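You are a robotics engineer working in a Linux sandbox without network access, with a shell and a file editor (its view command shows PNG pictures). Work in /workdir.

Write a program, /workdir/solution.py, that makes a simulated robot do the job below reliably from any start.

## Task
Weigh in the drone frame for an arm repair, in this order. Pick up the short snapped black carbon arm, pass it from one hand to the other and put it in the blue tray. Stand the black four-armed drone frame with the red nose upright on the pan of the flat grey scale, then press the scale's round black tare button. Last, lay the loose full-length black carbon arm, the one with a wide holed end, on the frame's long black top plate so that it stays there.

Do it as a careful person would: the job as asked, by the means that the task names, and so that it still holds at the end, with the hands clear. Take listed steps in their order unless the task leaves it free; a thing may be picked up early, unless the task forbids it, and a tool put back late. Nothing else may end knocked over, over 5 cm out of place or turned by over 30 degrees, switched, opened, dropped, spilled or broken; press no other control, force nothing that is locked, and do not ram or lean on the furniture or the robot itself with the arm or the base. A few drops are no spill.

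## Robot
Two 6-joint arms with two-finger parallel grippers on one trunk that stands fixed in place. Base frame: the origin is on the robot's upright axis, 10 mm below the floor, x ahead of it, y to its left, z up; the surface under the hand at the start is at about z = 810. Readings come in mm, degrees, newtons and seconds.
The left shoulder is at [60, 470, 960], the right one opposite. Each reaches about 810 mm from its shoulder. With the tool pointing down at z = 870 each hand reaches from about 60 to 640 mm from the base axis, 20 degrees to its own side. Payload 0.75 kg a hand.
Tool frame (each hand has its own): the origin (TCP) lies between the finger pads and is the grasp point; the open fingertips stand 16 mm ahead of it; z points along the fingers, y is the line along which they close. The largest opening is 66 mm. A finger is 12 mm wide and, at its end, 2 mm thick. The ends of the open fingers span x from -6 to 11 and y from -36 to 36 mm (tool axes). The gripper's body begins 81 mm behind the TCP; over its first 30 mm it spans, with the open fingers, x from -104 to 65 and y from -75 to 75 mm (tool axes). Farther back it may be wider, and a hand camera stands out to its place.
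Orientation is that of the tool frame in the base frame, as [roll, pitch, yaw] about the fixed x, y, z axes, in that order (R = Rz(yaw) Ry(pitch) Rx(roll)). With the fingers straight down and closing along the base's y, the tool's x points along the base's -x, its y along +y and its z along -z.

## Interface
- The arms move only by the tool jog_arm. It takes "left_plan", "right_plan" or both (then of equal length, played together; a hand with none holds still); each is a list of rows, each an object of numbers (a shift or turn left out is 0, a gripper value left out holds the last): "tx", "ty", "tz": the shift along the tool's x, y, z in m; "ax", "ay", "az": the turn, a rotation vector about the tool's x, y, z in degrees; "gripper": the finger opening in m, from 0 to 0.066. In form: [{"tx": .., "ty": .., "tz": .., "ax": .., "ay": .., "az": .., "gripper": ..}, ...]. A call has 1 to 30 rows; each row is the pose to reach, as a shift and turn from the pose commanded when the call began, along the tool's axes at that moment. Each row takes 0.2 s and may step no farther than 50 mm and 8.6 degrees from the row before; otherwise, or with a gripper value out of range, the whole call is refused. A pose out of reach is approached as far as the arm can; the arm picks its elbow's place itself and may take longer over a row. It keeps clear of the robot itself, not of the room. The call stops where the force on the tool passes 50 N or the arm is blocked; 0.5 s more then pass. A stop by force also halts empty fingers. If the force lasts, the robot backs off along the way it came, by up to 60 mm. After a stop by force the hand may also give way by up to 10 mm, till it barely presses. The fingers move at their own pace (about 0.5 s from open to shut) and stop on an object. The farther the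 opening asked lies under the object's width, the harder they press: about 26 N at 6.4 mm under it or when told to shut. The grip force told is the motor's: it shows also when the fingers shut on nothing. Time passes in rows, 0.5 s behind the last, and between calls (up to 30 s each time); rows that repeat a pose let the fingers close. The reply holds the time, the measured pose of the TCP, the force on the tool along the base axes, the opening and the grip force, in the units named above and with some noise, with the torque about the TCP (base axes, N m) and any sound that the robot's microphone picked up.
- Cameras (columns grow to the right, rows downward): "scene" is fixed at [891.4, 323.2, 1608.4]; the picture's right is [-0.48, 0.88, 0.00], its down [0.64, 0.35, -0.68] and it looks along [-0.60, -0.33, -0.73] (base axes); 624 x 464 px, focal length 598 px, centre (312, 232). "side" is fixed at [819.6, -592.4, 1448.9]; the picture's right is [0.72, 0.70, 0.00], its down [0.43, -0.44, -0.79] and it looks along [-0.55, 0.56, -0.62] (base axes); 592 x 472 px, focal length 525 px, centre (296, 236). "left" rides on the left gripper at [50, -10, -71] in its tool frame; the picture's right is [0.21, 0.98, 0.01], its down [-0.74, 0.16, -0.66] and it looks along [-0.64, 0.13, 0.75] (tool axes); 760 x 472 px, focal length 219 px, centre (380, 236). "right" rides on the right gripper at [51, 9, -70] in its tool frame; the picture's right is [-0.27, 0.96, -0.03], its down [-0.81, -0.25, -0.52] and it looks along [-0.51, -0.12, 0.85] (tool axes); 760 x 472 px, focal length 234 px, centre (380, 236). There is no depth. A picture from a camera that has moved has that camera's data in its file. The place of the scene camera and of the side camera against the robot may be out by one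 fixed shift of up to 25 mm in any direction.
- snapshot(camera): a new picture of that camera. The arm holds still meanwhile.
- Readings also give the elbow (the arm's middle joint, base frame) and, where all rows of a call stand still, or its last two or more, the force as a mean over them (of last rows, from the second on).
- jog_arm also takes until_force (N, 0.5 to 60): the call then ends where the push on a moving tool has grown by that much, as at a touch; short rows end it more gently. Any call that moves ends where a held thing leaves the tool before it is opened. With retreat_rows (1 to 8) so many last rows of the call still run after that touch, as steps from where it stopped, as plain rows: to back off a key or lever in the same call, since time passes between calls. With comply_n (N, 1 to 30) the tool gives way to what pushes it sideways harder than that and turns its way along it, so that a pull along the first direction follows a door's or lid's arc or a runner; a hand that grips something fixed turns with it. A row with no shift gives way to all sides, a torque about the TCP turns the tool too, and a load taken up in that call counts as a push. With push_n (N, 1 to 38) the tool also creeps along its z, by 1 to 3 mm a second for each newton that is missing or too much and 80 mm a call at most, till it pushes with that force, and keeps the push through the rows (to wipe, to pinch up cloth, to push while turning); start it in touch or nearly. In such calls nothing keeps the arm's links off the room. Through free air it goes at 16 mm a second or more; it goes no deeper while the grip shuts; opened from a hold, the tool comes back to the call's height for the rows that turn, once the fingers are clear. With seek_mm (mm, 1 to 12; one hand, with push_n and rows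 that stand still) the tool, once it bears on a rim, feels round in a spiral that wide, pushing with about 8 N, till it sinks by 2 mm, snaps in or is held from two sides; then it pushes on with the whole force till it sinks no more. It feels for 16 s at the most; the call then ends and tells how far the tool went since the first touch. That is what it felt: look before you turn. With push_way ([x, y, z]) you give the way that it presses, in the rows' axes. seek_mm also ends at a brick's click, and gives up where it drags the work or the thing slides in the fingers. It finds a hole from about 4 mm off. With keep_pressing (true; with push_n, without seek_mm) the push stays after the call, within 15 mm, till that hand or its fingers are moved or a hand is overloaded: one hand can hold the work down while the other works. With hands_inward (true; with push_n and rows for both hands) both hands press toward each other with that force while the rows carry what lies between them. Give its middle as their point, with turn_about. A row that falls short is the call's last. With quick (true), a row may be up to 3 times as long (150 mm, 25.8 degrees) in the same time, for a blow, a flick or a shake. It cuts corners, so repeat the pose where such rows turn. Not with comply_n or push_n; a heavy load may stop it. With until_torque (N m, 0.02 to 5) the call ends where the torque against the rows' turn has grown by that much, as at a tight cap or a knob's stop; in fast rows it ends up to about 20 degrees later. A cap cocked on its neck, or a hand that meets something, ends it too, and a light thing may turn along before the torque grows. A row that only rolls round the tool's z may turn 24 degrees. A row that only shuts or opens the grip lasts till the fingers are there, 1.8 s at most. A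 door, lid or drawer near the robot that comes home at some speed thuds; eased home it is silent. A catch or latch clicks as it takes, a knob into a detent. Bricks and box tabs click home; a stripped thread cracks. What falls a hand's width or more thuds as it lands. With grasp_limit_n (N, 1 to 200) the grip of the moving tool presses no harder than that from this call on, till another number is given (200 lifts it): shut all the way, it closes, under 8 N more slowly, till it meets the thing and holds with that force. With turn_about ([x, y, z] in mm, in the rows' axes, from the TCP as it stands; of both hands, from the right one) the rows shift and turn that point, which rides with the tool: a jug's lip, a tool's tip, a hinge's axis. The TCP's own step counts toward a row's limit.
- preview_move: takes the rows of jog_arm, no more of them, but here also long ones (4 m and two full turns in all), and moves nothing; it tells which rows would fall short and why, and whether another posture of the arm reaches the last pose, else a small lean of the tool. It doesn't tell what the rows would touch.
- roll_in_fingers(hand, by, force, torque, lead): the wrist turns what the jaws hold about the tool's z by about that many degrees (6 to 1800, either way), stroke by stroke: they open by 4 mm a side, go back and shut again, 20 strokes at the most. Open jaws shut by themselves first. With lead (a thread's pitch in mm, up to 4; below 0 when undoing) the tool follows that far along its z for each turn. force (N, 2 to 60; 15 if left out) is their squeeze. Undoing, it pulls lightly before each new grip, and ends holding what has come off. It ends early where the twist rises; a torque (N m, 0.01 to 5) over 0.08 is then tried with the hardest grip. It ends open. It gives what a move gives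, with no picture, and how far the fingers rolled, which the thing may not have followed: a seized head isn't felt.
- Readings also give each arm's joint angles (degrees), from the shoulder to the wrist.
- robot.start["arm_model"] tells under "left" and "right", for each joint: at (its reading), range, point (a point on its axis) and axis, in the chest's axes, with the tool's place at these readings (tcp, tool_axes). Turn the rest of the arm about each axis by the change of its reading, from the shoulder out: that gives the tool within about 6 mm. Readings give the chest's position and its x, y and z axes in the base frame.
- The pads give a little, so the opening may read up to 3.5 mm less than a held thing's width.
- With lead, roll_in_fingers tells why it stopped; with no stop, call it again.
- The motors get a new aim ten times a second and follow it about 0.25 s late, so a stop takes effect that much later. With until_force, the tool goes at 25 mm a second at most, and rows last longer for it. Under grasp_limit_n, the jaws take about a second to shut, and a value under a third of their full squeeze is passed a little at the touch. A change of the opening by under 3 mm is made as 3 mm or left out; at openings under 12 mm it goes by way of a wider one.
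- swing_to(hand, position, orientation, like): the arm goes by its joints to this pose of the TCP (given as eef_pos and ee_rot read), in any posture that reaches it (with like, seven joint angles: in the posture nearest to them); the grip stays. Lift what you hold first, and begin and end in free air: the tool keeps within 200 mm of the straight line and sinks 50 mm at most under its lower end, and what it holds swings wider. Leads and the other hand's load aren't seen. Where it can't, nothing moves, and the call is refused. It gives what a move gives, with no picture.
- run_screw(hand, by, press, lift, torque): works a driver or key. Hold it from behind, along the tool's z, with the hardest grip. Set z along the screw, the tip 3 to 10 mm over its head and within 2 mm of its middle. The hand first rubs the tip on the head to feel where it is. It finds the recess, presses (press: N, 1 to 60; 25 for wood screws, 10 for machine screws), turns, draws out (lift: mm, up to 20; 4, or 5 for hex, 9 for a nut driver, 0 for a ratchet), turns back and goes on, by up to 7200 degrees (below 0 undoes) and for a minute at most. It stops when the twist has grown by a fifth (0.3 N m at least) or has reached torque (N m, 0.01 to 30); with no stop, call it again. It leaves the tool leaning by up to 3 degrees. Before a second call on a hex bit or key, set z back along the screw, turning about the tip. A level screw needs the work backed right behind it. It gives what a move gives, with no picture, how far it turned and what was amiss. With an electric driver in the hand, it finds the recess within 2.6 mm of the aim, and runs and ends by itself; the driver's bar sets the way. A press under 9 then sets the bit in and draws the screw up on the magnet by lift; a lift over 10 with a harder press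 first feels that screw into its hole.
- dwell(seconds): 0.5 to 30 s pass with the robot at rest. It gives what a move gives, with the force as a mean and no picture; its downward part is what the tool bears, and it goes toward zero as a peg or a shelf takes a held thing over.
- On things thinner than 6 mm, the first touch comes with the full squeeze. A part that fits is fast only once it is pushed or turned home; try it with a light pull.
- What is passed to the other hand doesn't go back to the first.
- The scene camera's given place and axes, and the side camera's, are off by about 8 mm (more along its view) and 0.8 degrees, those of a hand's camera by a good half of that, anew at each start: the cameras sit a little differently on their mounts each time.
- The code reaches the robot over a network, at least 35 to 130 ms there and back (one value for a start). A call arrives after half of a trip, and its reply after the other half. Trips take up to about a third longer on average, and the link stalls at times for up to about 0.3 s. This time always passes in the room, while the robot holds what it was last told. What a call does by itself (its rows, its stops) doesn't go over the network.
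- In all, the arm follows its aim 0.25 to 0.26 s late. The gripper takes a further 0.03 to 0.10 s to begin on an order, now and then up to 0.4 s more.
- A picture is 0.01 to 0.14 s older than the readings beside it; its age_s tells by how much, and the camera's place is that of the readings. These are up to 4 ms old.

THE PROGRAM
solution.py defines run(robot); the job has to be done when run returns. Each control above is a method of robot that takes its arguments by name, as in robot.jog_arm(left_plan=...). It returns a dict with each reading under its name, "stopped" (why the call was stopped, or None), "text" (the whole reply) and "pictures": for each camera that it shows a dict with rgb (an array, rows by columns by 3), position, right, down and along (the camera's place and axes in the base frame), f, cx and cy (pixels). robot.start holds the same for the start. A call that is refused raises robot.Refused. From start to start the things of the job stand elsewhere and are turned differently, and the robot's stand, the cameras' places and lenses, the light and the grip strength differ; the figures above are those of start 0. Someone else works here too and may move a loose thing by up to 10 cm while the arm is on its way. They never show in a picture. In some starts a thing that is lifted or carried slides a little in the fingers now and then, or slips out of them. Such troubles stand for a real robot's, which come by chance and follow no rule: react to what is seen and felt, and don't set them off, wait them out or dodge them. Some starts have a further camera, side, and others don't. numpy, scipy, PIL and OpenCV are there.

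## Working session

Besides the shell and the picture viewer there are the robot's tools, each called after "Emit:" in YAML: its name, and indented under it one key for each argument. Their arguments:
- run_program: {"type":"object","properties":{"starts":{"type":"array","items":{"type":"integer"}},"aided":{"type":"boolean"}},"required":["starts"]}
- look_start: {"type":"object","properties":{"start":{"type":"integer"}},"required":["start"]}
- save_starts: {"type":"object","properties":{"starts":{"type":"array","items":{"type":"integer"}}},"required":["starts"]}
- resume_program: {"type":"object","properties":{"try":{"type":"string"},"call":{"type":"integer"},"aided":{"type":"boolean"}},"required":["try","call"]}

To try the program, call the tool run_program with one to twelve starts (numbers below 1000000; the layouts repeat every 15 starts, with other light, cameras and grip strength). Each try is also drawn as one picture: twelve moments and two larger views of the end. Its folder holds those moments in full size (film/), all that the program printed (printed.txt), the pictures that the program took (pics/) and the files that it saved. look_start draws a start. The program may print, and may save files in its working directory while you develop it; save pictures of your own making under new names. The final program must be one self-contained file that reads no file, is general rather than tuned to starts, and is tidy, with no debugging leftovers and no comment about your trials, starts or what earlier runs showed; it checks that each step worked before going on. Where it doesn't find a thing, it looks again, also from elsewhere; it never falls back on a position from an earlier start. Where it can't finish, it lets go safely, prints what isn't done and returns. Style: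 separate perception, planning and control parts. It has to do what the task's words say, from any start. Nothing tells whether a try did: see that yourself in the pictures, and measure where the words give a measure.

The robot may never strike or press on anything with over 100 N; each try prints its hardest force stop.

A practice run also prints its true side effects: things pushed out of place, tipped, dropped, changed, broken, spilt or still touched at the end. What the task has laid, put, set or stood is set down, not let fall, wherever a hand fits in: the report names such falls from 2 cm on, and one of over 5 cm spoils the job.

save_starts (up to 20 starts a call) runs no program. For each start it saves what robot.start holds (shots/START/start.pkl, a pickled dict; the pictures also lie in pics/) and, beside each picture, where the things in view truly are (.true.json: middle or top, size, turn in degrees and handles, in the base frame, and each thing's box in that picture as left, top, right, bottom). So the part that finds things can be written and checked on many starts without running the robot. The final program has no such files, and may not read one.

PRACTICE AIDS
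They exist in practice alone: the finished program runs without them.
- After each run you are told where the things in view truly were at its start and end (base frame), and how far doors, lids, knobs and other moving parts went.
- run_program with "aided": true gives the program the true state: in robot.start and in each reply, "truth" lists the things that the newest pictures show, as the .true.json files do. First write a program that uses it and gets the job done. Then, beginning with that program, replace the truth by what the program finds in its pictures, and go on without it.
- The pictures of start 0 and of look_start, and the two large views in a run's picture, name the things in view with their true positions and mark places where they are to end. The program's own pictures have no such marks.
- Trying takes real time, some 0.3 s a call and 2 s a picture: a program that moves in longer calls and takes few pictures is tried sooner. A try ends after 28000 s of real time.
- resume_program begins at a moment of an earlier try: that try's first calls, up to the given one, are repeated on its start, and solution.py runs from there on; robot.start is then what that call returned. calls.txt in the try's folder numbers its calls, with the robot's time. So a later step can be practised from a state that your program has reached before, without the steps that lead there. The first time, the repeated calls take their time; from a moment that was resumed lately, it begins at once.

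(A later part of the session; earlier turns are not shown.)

```bash
cd /workdir/dev; cat parts/30_vision.py parts/40_estimator.py
```

```text
# ======================================================================
# Perception, part 1: outlines in one picture
# ======================================================================

def sample(image, pixels, order=1):
    return ndimage.map_coordinates(image, [pixels[..., 1], pixels[..., 0]], order=order, mode="nearest")


class Picture:
    """A picture, the pose told for its camera, the pose believed, and a mask of what is hidden."""

    def __init__(self, name, data):
        self.name = name
        self.colour = cv2.GaussianBlur(np.asarray(data["rgb"], np.float32), (0, 0), 0.7)
        self.grey = self.colour.mean(axis=2)
        self.focal = data["f"]
        self.centre = np.array([data["cx"], data["cy"]]) - 0.5
        axes = Rotation.from_matrix(np.column_stack([data["right"], data["down"], data["along"]]))
        self.told = pose(axes.as_matrix(), data["position"])
        self.camera = self.told
        self.hidden = self.blank()
        self.postures = {}

    def blank(self):
        return np.zeros(self.grey.shape, np.uint8)

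    def local(self, points):
        return (points - self.camera[:3, 3]) @ self.camera[:3, :3]

    def project(self, points):
        local = self.local(points)
        return np.clip(local[..., :2] / np.maximum(local[..., 2:], 0.5) * self.focal + self.centre, -3e4, 3e4)

    def shows(self, points):
        pixels = self.project(points)
        inside = ((pixels > 3) & (pixels < np.array(self.grey.shape[::-1]) - 4)).all(axis=-1)
        return inside & (self.local(points)[..., 2] > 15) & (sample(self.hidden, pixels, 0) == 0)

    def colours(self, points):
        """The colours of those of the points that are in view."""
        pixels = self.project(points[self.shows(points)])
        return np.column_stack([sample(self.colour[..., k], pixels) for k in range(3)]) + 1.0

    def draw_hull(self, mask, points, near=4.0):
        depth = self.local(points)[:, 2] - near
        if (depth <= 0).all():
            return
        cuts = [a + (b - a) * da / (da - db) for a, da in zip(points[depth > 0], depth[depth > 0])
                for b, db in zip(points[depth <= 0], depth[depth <= 0])]
        pixels = self.project(np.vstack([points[depth > 0], *cuts]))
        cv2.fillConvexPoly(mask, cv2.convexHull(pixels.round().astype(np.int32)), 1)

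    def draw_slabs(self, mask, slabs, frame):
        for slab in slabs:
            corners = apply(frame, slab.corners)
            if slab.contrast == 0 or self.local(corners)[:, 2].min() < 5:
                self.draw_hull(mask, corners)
                continue
            foot, top = np.split(self.project(corners).round().astype(np.int32), 2)
            for face in [foot, top, *np.stack([foot, top, np.roll(top, 1, 0), np.roll(foot, 1, 0)], axis=1)]:
                cv2.fillPoly(mask, [face], 1)
        return mask

    def rectified(self, frame, half_size, cell):
        """The colours on the x-y plane of a frame (rows along y), and where they are in view."""
        xs, ys = [np.arange(-round(half / cell), round(half / cell) + 1) * cell for half in half_size]
        grid = np.meshgrid(xs, ys)
        points = apply(frame, np.dstack([*grid, np.zeros_like(grid[0])]))
        pixels = self.project(points).astype(np.float32)
        colours = cv2.remap(self.colour, pixels[..., 0], pixels[..., 1], cv2.INTER_LINEAR,
                            borderMode=cv2.BORDER_REPLICATE)
        return colours, self.shows(points), points


def slab_contour(picture, shape, frame):
    """Silhouette points in the thing's axes, their dark-to-light normals, and the share in view."""
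    own = picture.draw_slabs(picture.blank(), [slab for slab in shape.slabs if slab.contrast == 0], frame)
    eye = np.linalg.solve(frame, picture.camera[:, 3])[:3]
    points, normals = [], []
    for slab in shape.slabs:
        if slab.contrast == 0:
            continue
        top, foot = picture.project(apply(frame, slab.top)), picture.project(apply(frame, slab.foot))
        onward = at_height(slab.normals[:, ::-1] * [-0.1, 0.1], 0.0)
        outward = unit(picture.project(apply(frame, slab.top + onward)) - top)[:, ::-1] * [-1, 1]
        facing = ((foot - top) * outward).sum(axis=1, keepdims=True) > 0
        usable = sample(own, np.where(facing, foot, top), 0) == 0
        if slab.shadowed:
            toward_eye = (unit(eye - slab.top)[:, :2] * slab.normals).sum(axis=1)
            usable &= (toward_eye < 0.1) | (toward_eye > 0.3)
            outward[toward_eye > 0.3] *= -1
        points.append(np.where(facing, slab.foot, slab.top)[usable])
        normals.append(slab.contrast * outward[usable])
    points, normals = np.vstack(points), np.vstack(normals)
    shown = picture.shows(apply(frame, points))
    return points[shown], normals[shown], shown.sum() / max(len(shown), 1)


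def finger_contour(picture, gap, frame):
    """The same for the ends of the fingers, in the tool's axes."""
    points, normals = [], []
    for corners in both_fingers(FINGER_END, gap):
        pixels = picture.project(apply(frame, corners))
        hull = cv2.convexHull(pixels.astype(np.float32), returnPoints=False).ravel()
        for a, b in zip(hull, np.roll(hull, -1)):
            if max(corners[a, 2], corners[b, 2]) > 0 and np.linalg.norm(corners[a] - corners[b]) > 4:
                normal = unit(pixels[b] - pixels[a])[::-1] * [1, -1]
                points.append(corners[a] + np.linspace(0.12, 0.88, 11)[:, None] * (corners[b] - corners[a]))
                normals += [normal * np.sign(normal @ (pixels[a] - pixels.mean(axis=0)))] * 11
    return np.vstack(points), np.array(normals), 1.0


def find_edges(picture, pixels, normals, reach):
    """How far along each normal the steepest rise of brightness lies, and where there is one."""
    stations = np.arange(-reach - 0.75, reach + 0.76, 0.25)
    profiles = sample(picture.grey, pixels[:, None] + normals[:, None] * stations[:, None])
    rises = profiles[:, 6:] - profiles[:, :-6]
    offsets = stations[3:-3]
    peaks = (rises[:, 1:-1] >= rises[:, :-2]) & (rises[:, 1:-1] > rises[:, 2:])
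    merit = peaks * rises[:, 1:-1] / (profiles[:, 4:-4] + 30) * (1 - 0.5 * (offsets[1:-1] / reach) ** 2)
    best = merit.argmax(axis=1) + 1
    before, peak, after = (rises[np.arange(len(best)), best + k] for k in (-1, 0, 1))
    fraction = np.clip(0.5 * (after - before) / np.maximum(2 * peak - before - after, 1e-6), -1, 1)
    return offsets[best] + 0.25 * fraction, (merit.max(axis=1) > 0) & (peak > 6)


@dataclass
class Fit:
    """A fitted outline. The weight matrix whitens errors of shift, turn and width in the thing's axes."""
    frame: np.ndarray
    width: float
    weight: np.ndarray
    support: float
    shown: float

    @property
    def merit(self):
        return self.support * self.shown ** 0.25


def sized(frame, size=0.0, width=0.0):
    """A frame that also enlarges a shape, and widens it further, by so many percent."""
    return frame @ np.diag([*((1 + size / 100) * np.array([1, 1 + width / 100, 1])), 1])


def fit_outline(picture, contour, start, spread, size=0.0, reach=3.0):
    """Pull a contour onto the picture's edges from a pose about `reach` millimetres off."""
    prior = np.diag(np.r_[spread, 0.4] ** -2.0)
    state = np.zeros(8)
    per_mm = picture.focal / max(picture.local(start[:3, 3])[2], 60)
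    for window in np.geomspace(np.clip(reach * per_mm, 3, 14), 2.5, 7):
        frame = sized(start @ small_motion(state), size, state[6])
        points, normals, shown = contour(frame)
        if len(points) < 15:
            return None
        offsets, found = find_edges(picture, picture.project(apply(frame, points)), normals, window)
        local = picture.local(apply(frame, points))
        pull = np.column_stack([normals, -(normals * local[:, :2]).sum(axis=1) / local[:, 2]])
        pull = (pull * picture.focal / local[:, 2:]) @ picture.camera[:3, :3].T @ frame[:3, :3]
        jacobian = np.column_stack([pull, np.radians(np.cross(points, pull)), pull[:, 1] * points[:, 1] / 100,
                                    np.ones(len(pull))])
        misses = offsets - state[7]
        noise = np.hypot(0.35, 0.2 * np.linalg.norm(pull, axis=1))
        weights = found / (noise ** 2 + (misses * 2.5 / window) ** 2) * min(1.0, 40 / len(points))
        information = jacobian.T @ (jacobian * weights[:, None])
        state += np.linalg.solve(information + prior, jacobian.T @ (weights * misses) - prior @ state)
    information = information[:7, :7] - np.outer(information[7, :7], information[7, :7]) / (information + prior)[7, 7]
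    values, vectors = np.linalg.eigh(information)
    support = float(np.mean(found * np.exp(-(misses / (3 * noise)) ** 2)))
    return Fit(start @ small_motion(state), state[6], (vectors * np.sqrt(np.abs(values))).T, support, shown)


def best_contrast(picture, contour, frames):
    """Of many similar poses, the one whose contour best parts dark from light."""
    points, normals, _ = contour(frames[len(frames) // 2])
    pixels = picture.project(np.einsum("fij,pj->fpi", frames[:, :3, :3], points) + frames[:, None, :3, 3])
    level = np.log(cv2.GaussianBlur(picture.grey, (0, 0), 1.2) + 15)
    steps = sample(level, pixels + 2.5 * normals, 0) - sample(level, pixels - 2.5 * normals, 0)
    return frames[np.tanh(steps / 0.6).sum(axis=1).argmax()]


def edge_directions(picture, shape, middle, half_size):
    """Edge normals from above, as complex numbers: near edges at a thing's foot, far edges at its top."""
    total = 0
    for height, side in zip(shape.search_heights, (1, -1)):
        plane = pose(place=np.add(middle, [0, 0, height]))
        colours, shown, points = picture.rectified(plane, half_size, shape.search_cell)
        level = cv2.GaussianBlur(np.log(colours + 15) @ np.float32(shape.search_colour), (0, 0), 1.0)
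        if shape.glossy:
            level = 3 * (level - cv2.GaussianBlur(level, (0, 0), 1.5))
        slopes = np.dstack(np.gradient(level)[::-1])
        steepness = np.linalg.norm(slopes, axis=2)
        chosen = side * (slopes * (picture.camera[:2, 3] - points[..., :2])).sum(axis=2) > 0
        strength = steepness / np.hypot(ndimage.maximum_filter(steepness, 7), 0.04)
        total += (unit(slopes) @ [1, 1j]) ** (1 + shape.glossy) * strength * chosen * ndimage.binary_erosion(shown)
    return total, points


def propose_places(picture, shape, middle, half_size, yaws, count):
    """The likeliest poses of a thing that lies flat, at the height of `middle`, in a region around it."""
    def planes(values):
        return np.dstack([values.real, values.imag]).astype(np.float32)

    cell = shape.search_cell
    margin = int(shape.radius / cell) + 2
    directions, points = edge_directions(picture, shape, middle, np.add(half_size, margin * cell))
    edged = [slab for slab in shape.slabs if slab.contrast]
    outline = np.vstack([slab.top[:, :2] for slab in edged]) @ [1, 1j]
    normals = np.vstack([slab.normals * slab.contrast for slab in edged]) @ [1, 1j]
    scores = []
    for turn in np.exp(1j * np.radians(yaws)):
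        cells = np.round(outline * turn / cell) + margin * (1 + 1j)
        template = np.zeros((2 * margin + 1, 2 * margin + 1), complex)
        np.add.at(template, (cells.imag.astype(int), cells.real.astype(int)), (normals * turn) ** (1 + shape.glossy))
        scores.append(cv2.matchTemplate(planes(directions), planes(template / len(normals)), cv2.TM_CCORR))
    best, best_yaw = np.max(scores, axis=0), np.argmax(scores, axis=0)
    places = []
    while len(places) < count and best.max() > 0.12:
        row, column = np.unravel_index(best.argmax(), best.shape)
        places.append(flat_pose(*points[row + margin, column + margin, :2], middle[2], yaws[best_yaw[row, column]]))
        cv2.circle(best, (int(column), int(row)), int(25 / cell), 0, -1)
    return places


def red_share(picture, frame):
    """How much of the frame's nose and battery socket look red if it stands at this pose."""
    share = 0.0
    for slab in (FRAME_NOSE, FRAME_SOCKET):
        red, green, blue = picture.colour[picture.draw_slabs(picture.blank(), [slab], frame) > picture.hidden].T
        share += np.sum((red > 1.7 * np.maximum(green, blue)) & (red > 45)) / max(len(red), 20)
    return share


def lettering_length(picture, frame):
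    """The length of the writing on the display of a scale at this pose, or None if it is not legible."""
    cell = 0.5
    colours, shown, _ = picture.rectified(frame @ pose(place=DISPLAY_MIDDLE), (9.5, 27.5), cell)
    grey = colours.mean(axis=2) + 1
    ink = (1 - grey / ndimage.grey_closing(grey, 15)) * shown
    columns = ndimage.uniform_filter1d(ink, 5, axis=1).max(axis=1)
    if shown.mean(axis=1).min() < 0.6 or columns.max() < 0.08:
        return None
    return cell * np.ptp(np.flatnonzero(columns > 0.45 * columns.max()))


def turned_end_for_end(name, frame):
    hub = FRAME_HUB if name == FRAME else np.zeros(3)
    return frame @ flat_pose(*(2 * hub), 180)


def has_right_colours(picture, name, frame):
    """Whether the inside of a fitted outline has the thing's colour, compared with its surroundings."""
    slabs = SHAPES[name].slabs[:4 if name == FRAME else 1]
    rim = np.vstack([slab.top for slab in slabs])
    outward = at_height(np.vstack([slab.normals for slab in slabs]), 0.0)
    depth = 15 if name in (SCALE, TRAY) else 4
    inside = picture.colours(apply(frame, rim - depth * outward))
    around = picture.colours(apply(frame, rim + (depth + 8) * outward))
    if min(len(inside), len(around)) < 8:
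        return False
    if name == FRAME and red_share(picture, turned_end_for_end(name, frame)) > red_share(picture, frame) + 0.1:
        return False
    ratio = np.median(inside, axis=0) / np.percentile(around, 70, axis=0)
    if name == TRAY:
        return ratio[2] > 1.3 * ratio[0]
    if name == SCALE:
        return 0.3 < ratio.mean() < 1.2 and ratio.max() < 1.3 * ratio.min()
    return ratio.mean() < 0.6 and ratio.max() - ratio.min() < 0.3


# ======================================================================
# Perception, part 2: one least-squares estimate from all that was seen and felt
# ======================================================================

class Evidence:
    """A whitened error as a function of some unknowns, linearised anew when these have moved."""

    def __init__(self, keys, error):
        self.keys, self.error = keys, error
        self.origin = self.value = self.jacobian = None

    def linearised(self, estimator):
        columns = np.concatenate([estimator.columns[key] for key in self.keys])
        now = estimator.state[columns]
        if self.origin is None or np.abs(now - self.origin).max() > 0.7:
            self.origin, self.value = now, self.error()
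            self.jacobian = np.zeros((len(self.value), len(columns)))
            for k, column in enumerate(columns):
                estimator.state[column] += 1e-3
                self.jacobian[:, k] = (self.error() - self.value) / 1e-3
                estimator.state[column] = now[k]
        return columns, self.value + self.jacobian @ (now - self.origin), self.jacobian


class Estimator:
    """Named unknowns, each zero with a given spread at first, fitted to all evidence."""

    def __init__(self):
        self.columns, self.evidence = {}, []
        self.state, self.spread = np.zeros(0), np.zeros(0)

    def __getitem__(self, key):
        return self.state[self.columns[key]]

    def unknown(self, spread, key=None):
        key = len(self.columns) if key is None else key
        self.columns[key] = len(self.state) + np.arange(len(spread))
        self.state, self.spread = np.r_[self.state, np.zeros(len(spread))], np.r_[self.spread, spread]
        return key

    def _normal_equations(self):
        matrix, gradient = np.diag(self.spread ** -2), self.state / self.spread ** 2
        for evidence in self.evidence:
            columns, value, jacobian = evidence.linearised(self)
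            trust = 1.0 if evidence is self.evidence[-1] else 1 / (1 + value @ value / 30)
            matrix[np.ix_(columns, columns)] += trust * jacobian.T @ jacobian
            gradient[columns] += trust * jacobian.T @ value
        return linalg.cho_factor(matrix), gradient

    def surprise(self, evidence):
        """The squared distance, in standard deviations, of new evidence from what is expected."""
        columns, value, jacobian = evidence.linearised(self)
        spread_out = np.zeros((len(self.state), len(value)))
        spread_out[columns] = jacobian.T
        expected = spread_out.T @ linalg.cho_solve(self._normal_equations()[0], spread_out)
        return float(value @ np.linalg.solve(expected + np.eye(len(value)), value))

    def offer(self, evidence, limit=40.0):
        """Take the evidence in unless it contradicts what is known."""
        if self.surprise(evidence) > limit:
            return False
        self.evidence.append(evidence)
        for _ in range(8):
            step = linalg.cho_solve(*self._normal_equations())
            self.state -= step
            if np.abs(step).max() < 0.2:
                break
        return True
```

```bash
cd /workdir/dev; cat parts/50_world.py parts/60_eyes.py
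```

```text
# ======================================================================
# Perception, part 3: the belief about the robot and the things
# ======================================================================

BENCH_GUESS = 805.0
ARM_SPREAD = [1.5, 1.5, 1.5, 3, 3, 3, 15, 15, 15, 1.5]
PLAY_SPREAD = [0.12, 0.15, 0.15, 0.25, 0.25, 0.25]
HAND_MOUNT_SPREAD = [2.8, 2.8, 5.6, 0.45, 0.45, 0.45]
FIXED_MOUNT_SPREAD = [15, 15, 18, 0.9, 0.9, 0.9]
FLAT_SPREAD = [200, 200, 0.5, 0.4, 0.4, 90]
LEANING_SPREAD = [200, 200, 10, 8, 12, 90]
HELD_SPREAD = [5, 1, 4, 6, 10, 4]


@dataclass
class Posture:
    """An arm's readings at one moment, and the unknown play of its joints there."""
    hand: str
    told: np.ndarray
    joints: np.ndarray
    gap: float
    play: int


@dataclass
class Place:
    """A thing's pose over the bench or in a hand: a first guess, and the unknown that corrects it."""
    guess: np.ndarray
    correction: int
    hand: str = None


def read_pose(reply, hand):
    axes = Rotation.from_euler("xyz", reply[f"{hand}_ee_rot"], degrees=True).as_matrix()
    return pose(axes, reply[f"{hand}_eef_pos"])


class World:
    """Where the hands, the cameras and the things truly are, as far as is known."""

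    def __init__(self, start):
        chest = pose(np.transpose(start["chest axes"]), start["chest position"])
        self.kinematics = {hand: Kinematics(start["arm_model"][hand], chest) for hand in HANDS}
        self.estimate = Estimator()
        self.postures, self.brackets, self.places = {}, {}, {}
        self.handled, self.unconfirmed = set(), set()
        self.estimate.unknown([25], "bench")
        for name in SHAPES:
            self.estimate.unknown([2, 2], name)
        for camera in start["pictures"]:
            self.estimate.unknown(HAND_MOUNT_SPREAD if camera in HANDS else FIXED_MOUNT_SPREAD, (camera, "mount"))
        for hand in HANDS:
            self.estimate.unknown(ARM_SPREAD, hand)
            self.brackets[hand] = inverse(read_pose(start, hand)) @ Picture(hand, start["pictures"][hand]).told
            self._note_posture(hand, read_pose(start, hand), start[f"{hand}_finger_gap"], fresh_play=True)

    def _note_posture(self, hand, told, gap, fresh_play=False):
        play = self.estimate.unknown(PLAY_SPREAD) if fresh_play else self.postures[hand].play
        self.postures[hand] = Posture(hand, told, self.kinematics[hand].backward(told), gap, play)

    def note_readings(self, reply):
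        for hand in HANDS:
            self._note_posture(hand, read_pose(reply, hand), reply[f"{hand}_finger_gap"])

    def note_picture(self, camera, data):
        picture = Picture(camera, data)
        if camera in HANDS:
            told = picture.told @ inverse(self.brackets[camera])
            self._note_posture(camera, told, self.postures[camera].gap, fresh_play=True)
        picture.postures = dict(self.postures)
        return picture

    @property
    def bench(self):
        return BENCH_GUESS + self.estimate["bench"][0]

    def _joint_errors(self, posture, joints):
        errors = self.estimate[posture.hand]
        return errors[:6] + errors[9] * self.kinematics[posture.hand].levers(joints) + self.estimate[posture.play]

    def tool(self, hand, postures=None):
        posture = (postures or self.postures)[hand]
        joints = posture.joints + self._joint_errors(posture, posture.joints)
        return shifted(self.kinematics[hand].forward(joints), self.estimate[hand][6:9])

    def joints_for(self, hand, tool):
        """What the joints read when the tool truly is at this pose."""
        joints = self.kinematics[hand].backward(shifted(tool, -self.estimate[hand][6:9]))
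        return joints - self._joint_errors(self.postures[hand], joints)

    def lens(self, hand):
        return self.brackets[hand] @ small_motion(self.estimate[hand, "mount"])

    def camera(self, picture):
        if picture.name in HANDS:
            return self.tool(picture.name, picture.postures) @ self.lens(picture.name)
        return picture.told @ small_motion(self.estimate[picture.name, "mount"])

    def _frame_at(self, place, postures):
        correction = small_motion(self.estimate[place.correction])
        if place.hand:
            return self.tool(place.hand, postures) @ correction @ place.guess
        return raised(place.guess @ correction, self.bench)

    def frame(self, name):
        return self._frame_at(self.places[name], self.postures)

    def point(self, name, local):
        """Where a point of a thing's nominal shape is."""
        return apply(sized(self.frame(name), *self.estimate[name]), local)

    def holder(self, name):
        return self.places[name].hand

    def held_by(self, hand):
        return next((name for name, place in self.places.items() if place.hand == hand), None)

    def grip(self, name):
        """The pose of the tool in the axes of the thing that it holds."""
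        return inverse(self.frame(name)) @ self.tool(self.holder(name))

    def surface_under(self, name, point):
        """The height over the bench of whatever would bear a thing at this point."""
        height = 0.0
        for other, (middle, half_size) in SURFACES.items():
            if name in CARBON and other != name and other in self.places and not self.holder(other):
                if (np.abs(apply(inverse(self.frame(other)), point) - middle)[:2] < half_size).all():
                    height = max(height, self.point(other, middle)[2] - self.bench)
        return height

    def rests_on(self, name, middle, half_size):
        """Whether a thing was seen to lie level on this patch of the thing that is to bear it."""
        local = inverse(self.frame(BEARER[name])) @ self.frame(name)
        return (not self.holder(name) and name not in self.unconfirmed and local[2, 2] > 0.98
                and (np.abs(local[:3, 3] - middle) < [*half_size, 6]).all())

    def _flat_place(self, name, frame):
        guess = flat_pose(*frame[:2, 3], self.surface_under(name, frame[:3, 3]), yaw_of(frame))
        return Place(guess, self.estimate.unknown(FLAT_SPREAD))

    def note_release(self, name):
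        self.places[name] = self._flat_place(name, self.frame(name))
        self.unconfirmed.add(name)

    def note_grasp(self, name, hand):
        """The fingers have squared and centred the thing between them."""
        guess = inverse(self.tool(hand)) @ self.frame(name)
        across = guess[:3, 1] * np.sign(guess[1, 1])
        guess = pose(rotation(np.degrees(np.cross(across, [0, 1, 0])))) @ guess
        guess[1, 3] = 0.0
        self.places[name] = Place(guess, self.estimate.unknown(HELD_SPREAD), hand)
        self.handled.add(name)

    def _offer(self, picture, fit, keys, frame, sizes):
        seen, assumed_size = inverse(picture.camera) @ fit.frame, sizes()[0]

        def error():
            expected = inverse(self.camera(picture)) @ frame()
            size, width = sizes()
            expected[:3, 3] *= (100 + assumed_size) / (100 + size)
            miss = inverse(seen) @ expected
            return fit.weight @ np.r_[miss[:3, 3], rotation_vector(miss[:3, :3]), width - fit.width]

        return self.estimate.offer(Evidence([(picture.name, "mount"), *keys], error))

    def note_fingers(self, picture, fit):
        return self._offer(picture, fit, [], lambda: self.tool(picture.name, picture.postures), lambda: (0, 0))

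    def _places_for(self, name, frame, may_have_moved):
        """The places that could explain a sighting, the likeliest first."""
        known = self.places.get(name)
        if known and np.less(separation(frame, self.frame(name)), (120, 30)).all():
            yield known
        if may_have_moved and known and known.hand:
            yield Place(known.guess, self.estimate.unknown(np.multiply(HELD_SPREAD, 1.5)), known.hand)
        elif may_have_moved:
            yield self._flat_place(name, frame)
            if name in self.handled:
                yield Place(flat_pose(*frame[:2, 3], 12, yaw_of(frame)), self.estimate.unknown(LEANING_SPREAD))

    def note_sighting(self, picture, name, fit, may_have_moved):
        """Take in a fitted outline; returns whether any place of the thing agrees with it."""
        for place in self._places_for(name, fit.frame, may_have_moved):
            keys = [name, "bench", place.correction]
            for hand in HANDS:
                if (hand == picture.name) != (hand == place.hand):
                    keys += [hand, picture.postures[hand].play]
            if self._offer(picture, fit, keys, partial(self._frame_at, place, picture.postures),
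                           lambda: self.estimate[name]):
                self.places[name] = place
                self.unconfirmed.discard(name)
                return True
        return False

    def robot_hulls(self, picture):
        """Convex pieces of the robot that may hide something in a picture."""
        for hand, posture in picture.postures.items():
            tool = self.tool(hand, picture.postures)
            yield from (apply(tool, finger) for finger in both_fingers(FINGER_HULL, posture.gap))
            if hand != picture.name:
                yield from (apply(tool, box) for box in HAND_BODY)
                knots = [*self.kinematics[hand].chain(posture.joints)[1][[1, 2, 4]], apply(tool, [0, 0, -130])]
                thickness = box_corners(*[(-30, 30)] * 3)
                yield from (np.vstack([a + thickness, b + thickness]) for a, b in zip(knots, knots[1:]))


# ======================================================================
# Perception, part 4: looking for things
# ======================================================================

WORK_MIDDLE, WORK_HALF_SIZE = (500.0, 0.0), (310.0, 620.0)
NEARBY = 130.0


def motion_grid(*ranges):
    return np.array([small_motion(values) for values in itertools.product(*ranges)])


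class Eyes:
    """Takes pictures, finds things in them and tells the world about it."""

    def __init__(self, robot, world):
        self.robot, self.world = robot, world
        self.fixed = [camera for camera in robot.start["pictures"] if camera not in HANDS]
        self.finger_sightings = dict.fromkeys(HANDS, 0)
        self.false_leads = {name: [] for name in SHAPES}
        self.mount_errors = motion_grid(range(-8, 9), range(-8, 9), range(-14, 15, 2), [0], [0], [0])
        self.slides = motion_grid(range(-20, 21, 2), [-1, 0, 1], range(-12, 13, 3), [0], range(-30, 31, 6), [-3, 0, 3])

    def take(self, camera):
        return self.world.note_picture(camera, self.robot.snapshot(camera=camera)["pictures"][camera])

    def _prepare(self, picture, name):
        """Give the picture its believed camera, and mask what could be taken for part of the thing."""
        picture.camera = self.world.camera(picture)
        mask = picture.blank()
        for hull in self.world.robot_hulls(picture):
            picture.draw_hull(mask, hull)
        for other in self.world.places:
            if other != name and other in CARBON:
                picture.draw_slabs(mask, SHAPES[other].slabs, self.world.frame(other))
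        picture.hidden = cv2.dilate(mask, np.ones((5, 5), np.uint8))

    def _check_mount(self, picture):
        """Learn from the outline of the fingertips how a hand's camera sits."""
        hand = picture.name
        if hand not in HANDS or self.finger_sightings[hand] >= 3 or self.world.held_by(hand):
            return
        picture.camera = self.world.camera(picture)
        contour = partial(finger_contour, picture, picture.postures[hand].gap)
        tools = picture.camera @ self.mount_errors @ inverse(self.world.lens(hand))
        fit = fit_outline(picture, contour, best_contrast(picture, contour, tools), [4, 4, 4, 0.5, 0.5, 0.5, 0.3])
        if fit and fit.support > 0.6:
            self.finger_sightings[hand] += self.world.note_fingers(picture, fit)

    def _fits(self, picture, name, starts):
        """The believable fits from these first guesses."""
        tilt = 10 if name in self.world.handled else 3
        contour = partial(slab_contour, picture, SHAPES[name])
        fits = [fit_outline(picture, contour, start, [15, 15, 15, tilt, tilt, 8, 2], self.world.estimate[name][0],
                            reach=3.5 * SHAPES[name].search_cell) for start in starts]
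        return [fit for fit in fits if fit and fit.support > 0.65 and fit.shown > 0.12
                and has_right_colours(picture, name, fit.frame)]

    def _candidates(self, picture, name, middle, half_size):
        shape = SHAPES[name]
        yaws = np.arange(0, 360 if name == SPARE else 180, 4 if shape.radius > 100 else 6)
        starts = []
        for height in (0, PAN_MIDDLE[2]) if name in self.world.handled else (0,):
            starts += propose_places(picture, shape, [*middle, self.world.bench + height], half_size, yaws,
                                     8 if max(half_size) > 5 * shape.radius else 3)
        if name in (SNAPPED, SCALE, FRAME):
            starts += [turned_end_for_end(name, start) for start in starts]
        return self._fits(picture, name, starts)

    def _follow(self, picture, name, radius):
        """Look for a thing at its believed place, and then within a radius of it."""
        self._prepare(picture, name)
        believed, hand = self.world.frame(name), self.world.holder(name)
        fits = self._fits(picture, name, [believed])
        if radius and not any(fit.support > 0.92 for fit in fits):
            if hand:
                slid = self.world.tool(hand) @ self.slides @ inverse(self.world.grip(name))
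                contour = partial(slab_contour, picture, SHAPES[name])
                fits += self._fits(picture, name, [best_contrast(picture, contour, slid)])
            else:
                fits += self._candidates(picture, name, believed[:2, 3], (radius, radius))
        fits.sort(key=lambda fit: 0.05 * (separation(fit.frame, believed)[1] > 90) - fit.merit)
        for fit in fits[:3]:
            convincing = fit.support > 0.75 and fit.shown > (0.2 if hand else 0.4)
            if (radius or fit.support > 0.8) and self.world.note_sighting(picture, name, fit, convincing):
                return True
        return False

    def study(self, pictures, wanted):
        """Measure what the pictures show, searching nearby for the wanted things; returns those seen."""
        seen = set()
        for picture in pictures:
            self._check_mount(picture)
            for name in SHAPES:
                if name in self.world.places and self._follow(picture, name, NEARBY if name in wanted else 0):
                    seen.add(name)
        return seen

    def look(self, cameras, wanted):
        return self.study([self.take(camera) for camera in cameras], wanted)

    def display_digits(self, camera):
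        """How many digits the scale shows, or None if its display cannot be read."""
        picture = self.take(camera)
        self.study([picture], [SCALE])
        self._prepare(picture, SCALE)
        length = lettering_length(picture, sized(self.world.frame(SCALE), *self.world.estimate[SCALE]))
        return length and round((length - UNIT_LENGTH) / DIGIT_LENGTH)

    def search(self, pictures, name):
        """Look for a thing all over the bench."""
        finds = []
        for picture in pictures:
            self._prepare(picture, name)
            for fit in self._candidates(picture, name, WORK_MIDDLE, WORK_HALF_SIZE):
                mm_per_pixel = picture.local(fit.frame[:3, 3])[2] / picture.focal
                doubts = sum(separation(fit.frame, lead)[0] < 40 for lead in self.false_leads[name])
                if fit.support > 0.72 and fit.shown > 0.5:
                    finds.append((fit.merit - 0.03 * mm_per_pixel - 0.2 * doubts, picture, fit))
        finds.sort(key=lambda find: -find[0])
        return any(self.world.note_sighting(picture, name, fit, True) for _, picture, fit in finds)
```

```bash
cd /workdir/dev; cat parts/70_planning.py parts/80_control.py
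```

```text
# ======================================================================
# Planning
# ======================================================================

UPRIGHT = np.diag([1.0, -1.0, -1.0])
CARRY_HEIGHT = {SNAPPED: 44.0, FRAME: 40.0, SPARE: 80.0}
OUT_OF_REACH = 1000.0
GIVER_LEAN, TAKER_LEAN = 30.0, 40.0


class Trouble(Exception):
    """A step did not work out as planned."""


@dataclass
class Option:
    cost: float
    pose: np.ndarray
    hand: str = None


def cheapest(options, what):
    best = min(options, key=lambda option: option.cost)
    if best.cost >= OUT_OF_REACH:
        raise Trouble(f"{what} is out of reach")
    return best


def pinch(point, turn, lean=0.0, roll=0.0):
    """The tool's pose with its fingertips down on a point. A positive lean lifts the camera's side."""
    axes = rotation([0, 0, turn]) @ rotation([roll, 0, 0]) @ UPRIGHT @ rotation([0, lean, 0])
    tips = FINGER_TIP @ axes.T
    return pose(axes, np.subtract(point, [*tips.mean(axis=0)[:2], tips[:, 2].min()]))


def end_grip(end, lean, roll=0.0, depth=0.0):
    """A grip near one end of the snapped arm, leaning away from the other, which stays free."""
    return pinch([-22.0 if end < 0 else 20.0, 0, -depth], 0 if end < 0 else 180, lean, roll)


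def giving_grips():
    return [Option(0.5 * abs(roll), end_grip(end, GIVER_LEAN, roll)) for end in (-1, 1) for roll in (0, -7, 7, -14, 14)]


def middle_grips(name):
    return [Option(0.08 * abs(lean) + 0.5 * abs(roll) + 0.1 * abs(offset),
                   pinch(BALANCE_POINT[name] + [offset, 0, 0], turn, lean, roll))
            for turn in (0, 180) for lean in (0, -15, 15, -30) for roll in (0, -7, 7, -14, 14) for offset in (0, -15)]


def plate_grips():
    """Grips on the two long edges of the frame's top plate."""
    return [Option(0.002 * lean ** 2 + 0.3 * abs(skew) + 0.4 * abs(roll) - 0.05 * station,
                   pinch([station, 0, 17], turn + skew, lean, roll))
            for turn in (180, 0) for station in (-10, -26) for lean in (0, -20, -30, -38, -45)
            for skew, roll in ((0, 0), (6, 0), (-6, 0), (12, -7), (-12, 7), (12, 7), (-12, -7))]


class Planner:
    """Chooses hands, grips and goals by how easily the arms reach them and how clear the hands stay."""

    def __init__(self, world):
        self.world = world

    def strain(self, hand, tool):
        kinematics = self.world.kinematics[hand]
        _, shoulder, elbow, roll, pitch, twist = self.world.joints_for(hand, tool)
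        reach = kinematics.spare_reach(shifted(tool, -self.world.estimate[hand][6:9]))
        margins = np.array([(reach - 5) / 2, elbow - 22, 2 * (kinematics.limits[1, 1] - 1.5 - shoulder), pitch - 12,
                            kinematics.limits[4, 1] - 5 - pitch, (130 - abs(roll)) / 2,
                            (kinematics.limits[5, 1] - 6 - abs(twist)) / 2])
        return OUT_OF_REACH if margins.min() < 0 else float(4 * np.exp(-margins / 8).sum())

    def crowding(self, hand, tool, gap, ignored):
        """How deeply the fingers and the hand's body come into the margins around other things."""
        points = np.vstack([HAND_CORNERS, *both_fingers(FINGER_END, gap)])
        points = apply(tool, points)
        total = np.maximum(self.world.bench + 25 - points[:len(HAND_CORNERS), 2], 0).max() / 5
        for name in self.world.places.keys() - {*ignored}:
            local = apply(inverse(self.world.frame(name)), points)
            for slab in SHAPES[name].slabs:
                for x, y, z in local[local[:, 2] < slab.high + 6]:
                    inside = cv2.pointPolygonTest(slab.outline.astype(np.float32), (x, y), True)
                    if name == TRAY:
                        inside = 3 - abs(inside)
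                    total += max(0.0, min(inside, slab.high - z) + 6)
        return total

    def cost(self, hand, tool, gap, ignored):
        """The cost of working at a pose and lifting from it."""
        strain = self.strain(hand, tool)
        if strain < OUT_OF_REACH:
            strain = max(strain, self.strain(hand, raised(tool, 40)),
                         min(self.strain(hand, withdrawn(tool, 110)), 5)) + self.crowding(hand, tool, gap, ignored)
        return strain

    def backed_off(self, hand, tool, distance):
        """A pose to come from or go back to: along the fingers if the arm can, else more inward."""
        inward = unit(self.world.kinematics[hand].shoulder - tool[:3, 3])
        ways = [-tool[:3, 2], np.array([0, 0, 1]), unit(0.5 * inward + [0, 0, 1])]
        poses = [shifted(tool, distance * way) for way in ways]
        return poses[np.argmin([self.strain(hand, away) + 3 * rank for rank, away in enumerate(poses)])]

    def goal(self, name, hand, grip, goals):
        """The best of the poses in which a thing held like this could be set down."""
        return min((Option(goal.cost + self.cost(hand, goal.pose @ grip, OPEN_GAP[name], {name, BEARER[name]} - {TRAY}),
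                           goal.pose, hand) for goal in goals), key=lambda option: option.cost)

    def grip(self, name, hands, grips, goals=None):
        """The best hand and grip to pick a thing up with, and to set it down at one of the goals."""
        frame = self.world.frame(name)
        options = sorted((Option(grip.cost + self.cost(hand, frame @ grip.pose, OPEN_GAP[name], [name]), grip.pose, hand)
                          for hand in hands for grip in grips), key=lambda option: option.cost)
        weighed = []
        for option in options:
            if any(other.cost <= option.cost for other in weighed):
                break
            if goals:
                option.cost += self.goal(name, option.hand, option.pose, goals).cost
            weighed.append(option)
        return cheapest(weighed, f"the {name}")

    def taking_grip(self):
        """The other hand's grip on the free end of the snapped arm."""
        return end_grip(-np.sign(self.world.grip(SNAPPED)[0, 3]), TAKER_LEAN, depth=5.0)

    def meeting(self):
        """Where to hold the snapped arm out: in reach of both hands, and over a light, empty ground."""
        giver = self.world.holder(SNAPPED)
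        grips = {giver: self.world.grip(SNAPPED), OTHER_HAND[giver]: self.taking_grip()}
        dark = np.vstack([self.world.point(name, SHAPES[name].corners) for name in (SPARE, FRAME)]
                         + [self.world.point(SCALE, [BUTTON_TOP, DISPLAY_MIDDLE])])
        options = []
        for x, y, yaw in itertools.product(range(360, 481, 30), range(-120, 121, 30), (70, 90, 110, 250, 270, 290)):
            frame = flat_pose(x, y, self.world.bench + CARRY_HEIGHT[SNAPPED], yaw)
            room = np.linalg.norm(apply(inverse(frame), dark)[:, :2] * [0.6, 1], axis=1).min()
            strain = sum(self.strain(hand, frame @ grip) for hand, grip in grips.items())
            own_side = (frame @ grips[giver])[1, 2] * self.world.kinematics[giver].shoulder[1] < 0
            options.append(Option(strain + 0.15 * max(0.0, 65 - room) + 0.002 * abs(x - 420) if own_side else OUT_OF_REACH,
                                  frame))
        return cheapest(options, "a place for the hands to meet").pose

    def _over(self, bearer, point, turn, local=(0, 0, 0), tilt=0.0):
        """The pose of a thing whose point `local` lies on a point of another."""
        axes = rotation([0, 0, yaw_of(self.world.frame(bearer)) + turn]) @ rotation([0, tilt, 0])
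        return pose(axes, self.world.point(bearer, point) - axes @ local)

    def tray_goals(self):
        return [Option(0.03 * abs(offset) + 3 * np.sin(np.radians(turn)) ** 2, self._over(TRAY, TRAY_FLOOR + [offset, 0, 0], turn))
                for offset in (0, -30, 30) for turn in range(0, 360, 30)]

    def pan_goals(self):
        """Poses of the frame on the pan that leave the tare button free."""
        button = self.world.point(SCALE, BUTTON_TOP)
        outline = np.vstack([slab.top for slab in SHAPES[FRAME].slabs])
        goals = []
        for turn in range(0, 360, 15):
            frame = self._over(SCALE, PAN_MIDDLE, turn)
            room = np.linalg.norm((apply(frame, outline) - button)[:, :2], axis=1).min()
            change = abs(wrapped(yaw_of(frame) - yaw_of(self.world.frame(FRAME))))
            goals.append(Option(0.4 * max(0.0, 42 - room) + 0.02 * change, frame))
        return goals

    def plate_goals(self):
        """Poses of the spare arm across the top plate, balanced on its middle and clear of nose and socket."""
        return [Option(0.04 * abs(skew), self._over(FRAME, TOP_PLATE_MIDDLE, side + skew, BALANCE_POINT[SPARE] / 2))
                for side in (90, -90) for skew in range(-45, 46, 15)]

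    def press(self):
        """The hand, and its pose on the scale, to press the tare button with."""
        button = apply(inverse(self.world.frame(SCALE)), self.world.point(SCALE, BUTTON_TOP))
        presses = [Option(0.2 * abs(lean), pinch(button, turn, lean), hand)
                   for hand in HANDS for turn in range(0, 360, 20) for lean in (0, -15, -30)]
        for press in presses:
            tool = self.world.frame(SCALE) @ press.pose
            reach = np.linalg.norm(tool[:3, 3] - self.world.kinematics[press.hand].shoulder)
            press.cost += self.cost(press.hand, tool, 0.0, [SCALE]) + 0.01 * reach
        return cheapest(presses, "the tare button")

    def display_view(self, tool):
        """A pose, turned like the given one, from which the hand's camera reads the display."""
        return pose(tool[:3, :3], self.world.point(SCALE, DISPLAY_MIDDLE)) @ pose(place=[-20, 0, -100])

    def lookouts(self, name):
        """Hands and poses to search the bench from, the nearest to a thing's last place first."""
        spots = list(itertools.product((280, 420), (-80, 80, -320, 320)))
        if name in self.world.places:
            spots.sort(key=lambda spot: np.linalg.norm(self.world.frame(name)[:2, 3] - spot))
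        hands = ["left" if y > 0 else "right" for _, y in spots]
        return [(hand, self.lookout(hand, *spot)) for hand, spot in zip(hands, spots)]

    def lookout(self, hand, x, y):
        """A high pose from which a hand's camera overlooks the bench ahead of it."""
        shoulder = self.world.kinematics[hand].shoulder
        return pinch([x, y, self.world.bench + 190], heading(shoulder[:2] - [x, y]))

    def rest(self, hand):
        return self.lookout(hand, 300.0, 0.78 * self.world.kinematics[hand].shoulder[1])


# ======================================================================
# Control
# ======================================================================

ROW_SHIFT, ROW_TURN, ROWS_PER_CALL = 48.0, 8.3, 21
# Friction and weight leave each joint off its command by an angle that depends on the way it last
# moved. At the shoulder this grows with the lever of the tool, in degrees per metre.
LAGS = np.array([[-0.16, -0.52, -0.1, -0.15, -0.25, -0.15], [0.16, 0.4, 0.7, 0.2, 0.25, 0.17]])
LAGS_PER_LEVER = np.array([[0, 1.5, 0, 0, 0, 0], [0, 3.0, 0, 0, 0, 0]])


class Arm:
    """Moves one soft arm so that its tool truly gets to the poses asked for."""

    def __init__(self, robot, world, hand):
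        self.robot, self.world, self.hand = robot, world, hand
        self.kinematics = world.kinematics[hand]
        self.commanded = world.postures[hand].told
        self.lags = LAGS.copy()
        self.onward = np.ones(6, bool)

    def anchor(self):
        """Command the present pose outright, since rows only tell changes of a pose that is not reported."""
        self.commanded = self.world.postures[self.hand].told
        angles = Rotation.from_matrix(self.commanded[:3, :3]).as_euler("xyz", degrees=True)
        with contextlib.suppress(self.robot.Refused):
            self.world.note_readings(self.robot.swing_to(hand=self.hand, position=self.commanded[:3, 3].tolist(),
                                                         orientation=angles.tolist()))

    @property
    def tool(self):
        return self.world.tool(self.hand)

    @property
    def joints(self):
        return self.world.postures[self.hand].joints

    @property
    def gap(self):
        return self.world.postures[self.hand].gap

    def _commands(self, path):
        """Poses to command for a path, led by one that takes up the joints' slack; and which joints move."""
        last = self.joints
        lag = last - self.kinematics.backward(self.commanded)
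        commands = []
        for tool in path:
            joints = self.world.joints_for(self.hand, tool)
            onward = joints > last
            moving = np.abs(joints - last) > np.where(onward == self.onward, 0.03, 0.15)
            self.onward = np.where(moving, onward, self.onward)
            lags = self.lags + LAGS_PER_LEVER * self.kinematics.levers(joints)[1]
            needed = np.where(moving, np.where(onward, *lags), lag)
            if not commands and np.abs(needed - lag).max() > 0.6:
                commands.append(self.kinematics.forward(last - 0.8 * needed - 0.2 * lag))
            last, lag = np.where(moving, joints, last), needed
            commands.append(self.kinematics.forward(np.clip(last - lag, *self.kinematics.limits.T)))
        return commands, np.abs(last - self.joints) > 0.03

    def _send(self, commands, gaps=None, **options):
        """Play commanded poses; returns whether the robot stopped short at a touch."""
        steps = [(self.commanded, None)]
        for command, gap in zip(commands, np.broadcast_to(gaps, len(commands))):
            last = steps[-1][0]
            count = int(max(np.divide(separation(last, command), (ROW_SHIFT, ROW_TURN)))) + 1
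            steps += [(between(last, command, (k + 1) / count), gap) for k in range(count)]
        for first in range(1, len(steps), ROWS_PER_CALL):
            batch = steps[first:first + ROWS_PER_CALL]
            before = self.world.postures[self.hand].told
            try:
                reply = self.robot.jog_arm(**{f"{self.hand}_plan": [self._row(*step) for step in batch]}, **options)
            except self.robot.Refused as refusal:
                raise Trouble(f"a move was refused: {refusal}") from None
            self.world.note_readings(reply)
            if reply["stopped"]:
                self.commanded = self.world.postures[self.hand].told @ inverse(before) @ self.commanded
            else:
                self.commanded = batch[-1][0]
            self._check_loads()
            if reply["stopped"]:
                if "until_force" not in options:
                    raise Trouble(f"the {self.hand} arm was stopped: {reply['stopped']}")
                return True
        return False

    def _row(self, command, gap):
        change = inverse(self.commanded) @ command
        row = dict(zip(("tx", "ty", "tz", "ax", "ay", "az"), [*change[:3, 3] / 1000, *rotation_vector(change[:3, :3])]))
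        if gap is not None:
            row["gripper"] = np.clip(gap, 0, WIDEST_GAP) / 1000
        return {key: float(value) for key, value in row.items()}

    def _check_loads(self):
        for hand, posture in self.world.postures.items():
            name = self.world.held_by(hand)
            if name and posture.gap < GRIPPED_WIDTH[name][0] / 2:
                self.world.note_release(name)
                raise Trouble(f"the {name} slipped out of the {hand} hand")

    def _follow(self, path, gap=None):
        """Go along a path in free air, and learn from where the joints come to rest."""
        commands, moved = self._commands(path)
        self._send([*commands, commands[-1]], gap)
        miss = self.joints - self.world.joints_for(self.hand, path[-1])
        self.lags += np.where([self.onward, ~self.onward], 0.7, 0.2) * moved * np.clip(miss, -1.5, 1.5)

    @staticmethod
    def _shares(distance, angle, step):
        count = int(1.5 * max(distance / step, angle / ROW_TURN)) + 2
        return (1 - np.cos(np.linspace(0, np.pi, count + 1)[1:])) / 2

    def move(self, target, gap=None, within=None):
        """Go straight to a pose and, if a tolerance is given, correct until the tool is that near."""
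        for _ in range(4 if within else 1):
            start = self.tool
            if within and np.less(separation(start, target), (within, 1.5)).all():
                break
            self._follow([between(start, target, share) for share in self._shares(*separation(start, target), 25)], gap)

    def travel(self, target, height, gap=None):
        """Go to a pose by the joints, with the tool no lower on the way than a height."""
        if self.tool[2, 3] < height - 10:
            self.move(raised(self.tool, height - self.tool[2, 3]))
        start, end = self.tool, raised(target, max(0.0, height - target[2, 3]))
        shift = self.world.estimate[self.hand][6:9]
        first, last = (self.kinematics.backward(shifted(tool, -shift)) for tool in (start, end))
        path = []
        for share in self._shares(separation(start, end)[0], np.abs(last - first).max(), 45):
            tool = shifted(self.kinematics.forward(first + share * (last - first)), shift)
            path.append(raised(tool, start[2, 3] + share * (end[2, 3] - start[2, 3]) - tool[2, 3]))
        self._follow(path, gap)
        if end[2, 3] > target[2, 3]:
            self.move(target)

    def _push_down(self, depth, force):
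        start = self.tool
        commands, _ = self._commands([raised(start, -step) for step in np.linspace(0, depth, 6)[1:]])
        return self._send(commands, until_force=force)

    def touch_down(self, height, force=4.0):
        """Lower the tool, from just over the height at which it should bear on something, until it does."""
        self.move(raised(self.tool, min(height + 7 - self.tool[2, 3], -3)))
        for _ in range(4):
            before = self.tool[2, 3]
            stopped = self._push_down(10 + force, force)
            sunk = before - self.tool[2, 3]
            if stopped and (self.tool[2, 3] < height + 1.5 or sunk < 0.7):
                return
            if not stopped and sunk < 4:
                self._send([raised(self.commanded, 10 + force - sunk)])
                return
        raise Trouble(f"the {self.hand} hand felt nothing under it")

    def ease_off(self):
        """Take the weight off the fingertips without lifting them."""
        self._send(self._commands([raised(self.tool, 10)])[0][:-1] or [self.commanded])

    def set_gap(self, gap):
        """Open or shut the fingers gently."""
        gaps = [*np.linspace(self.gap, gap, int(abs(gap - self.gap) / 7) + 2)[1:], gap, gap]
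        self._send([self.commanded] * len(gaps), gaps)

    def grasp(self, name):
        self.set_gap(0.0)
        narrowest, widest = GRIPPED_WIDTH[name]
        if not narrowest < self.gap < widest:
            gap = self.gap
            self.set_gap(OPEN_GAP[name])
            raise Trouble(f"the {self.hand} hand shut to {gap:.0f} mm and so missed the {name}")
        self.world.note_grasp(name, self.hand)

    def release(self):
        name = self.world.held_by(self.hand)
        if name:
            self.world.note_release(name)
        self.set_gap(min(self.gap + 18, WIDEST_GAP))
```

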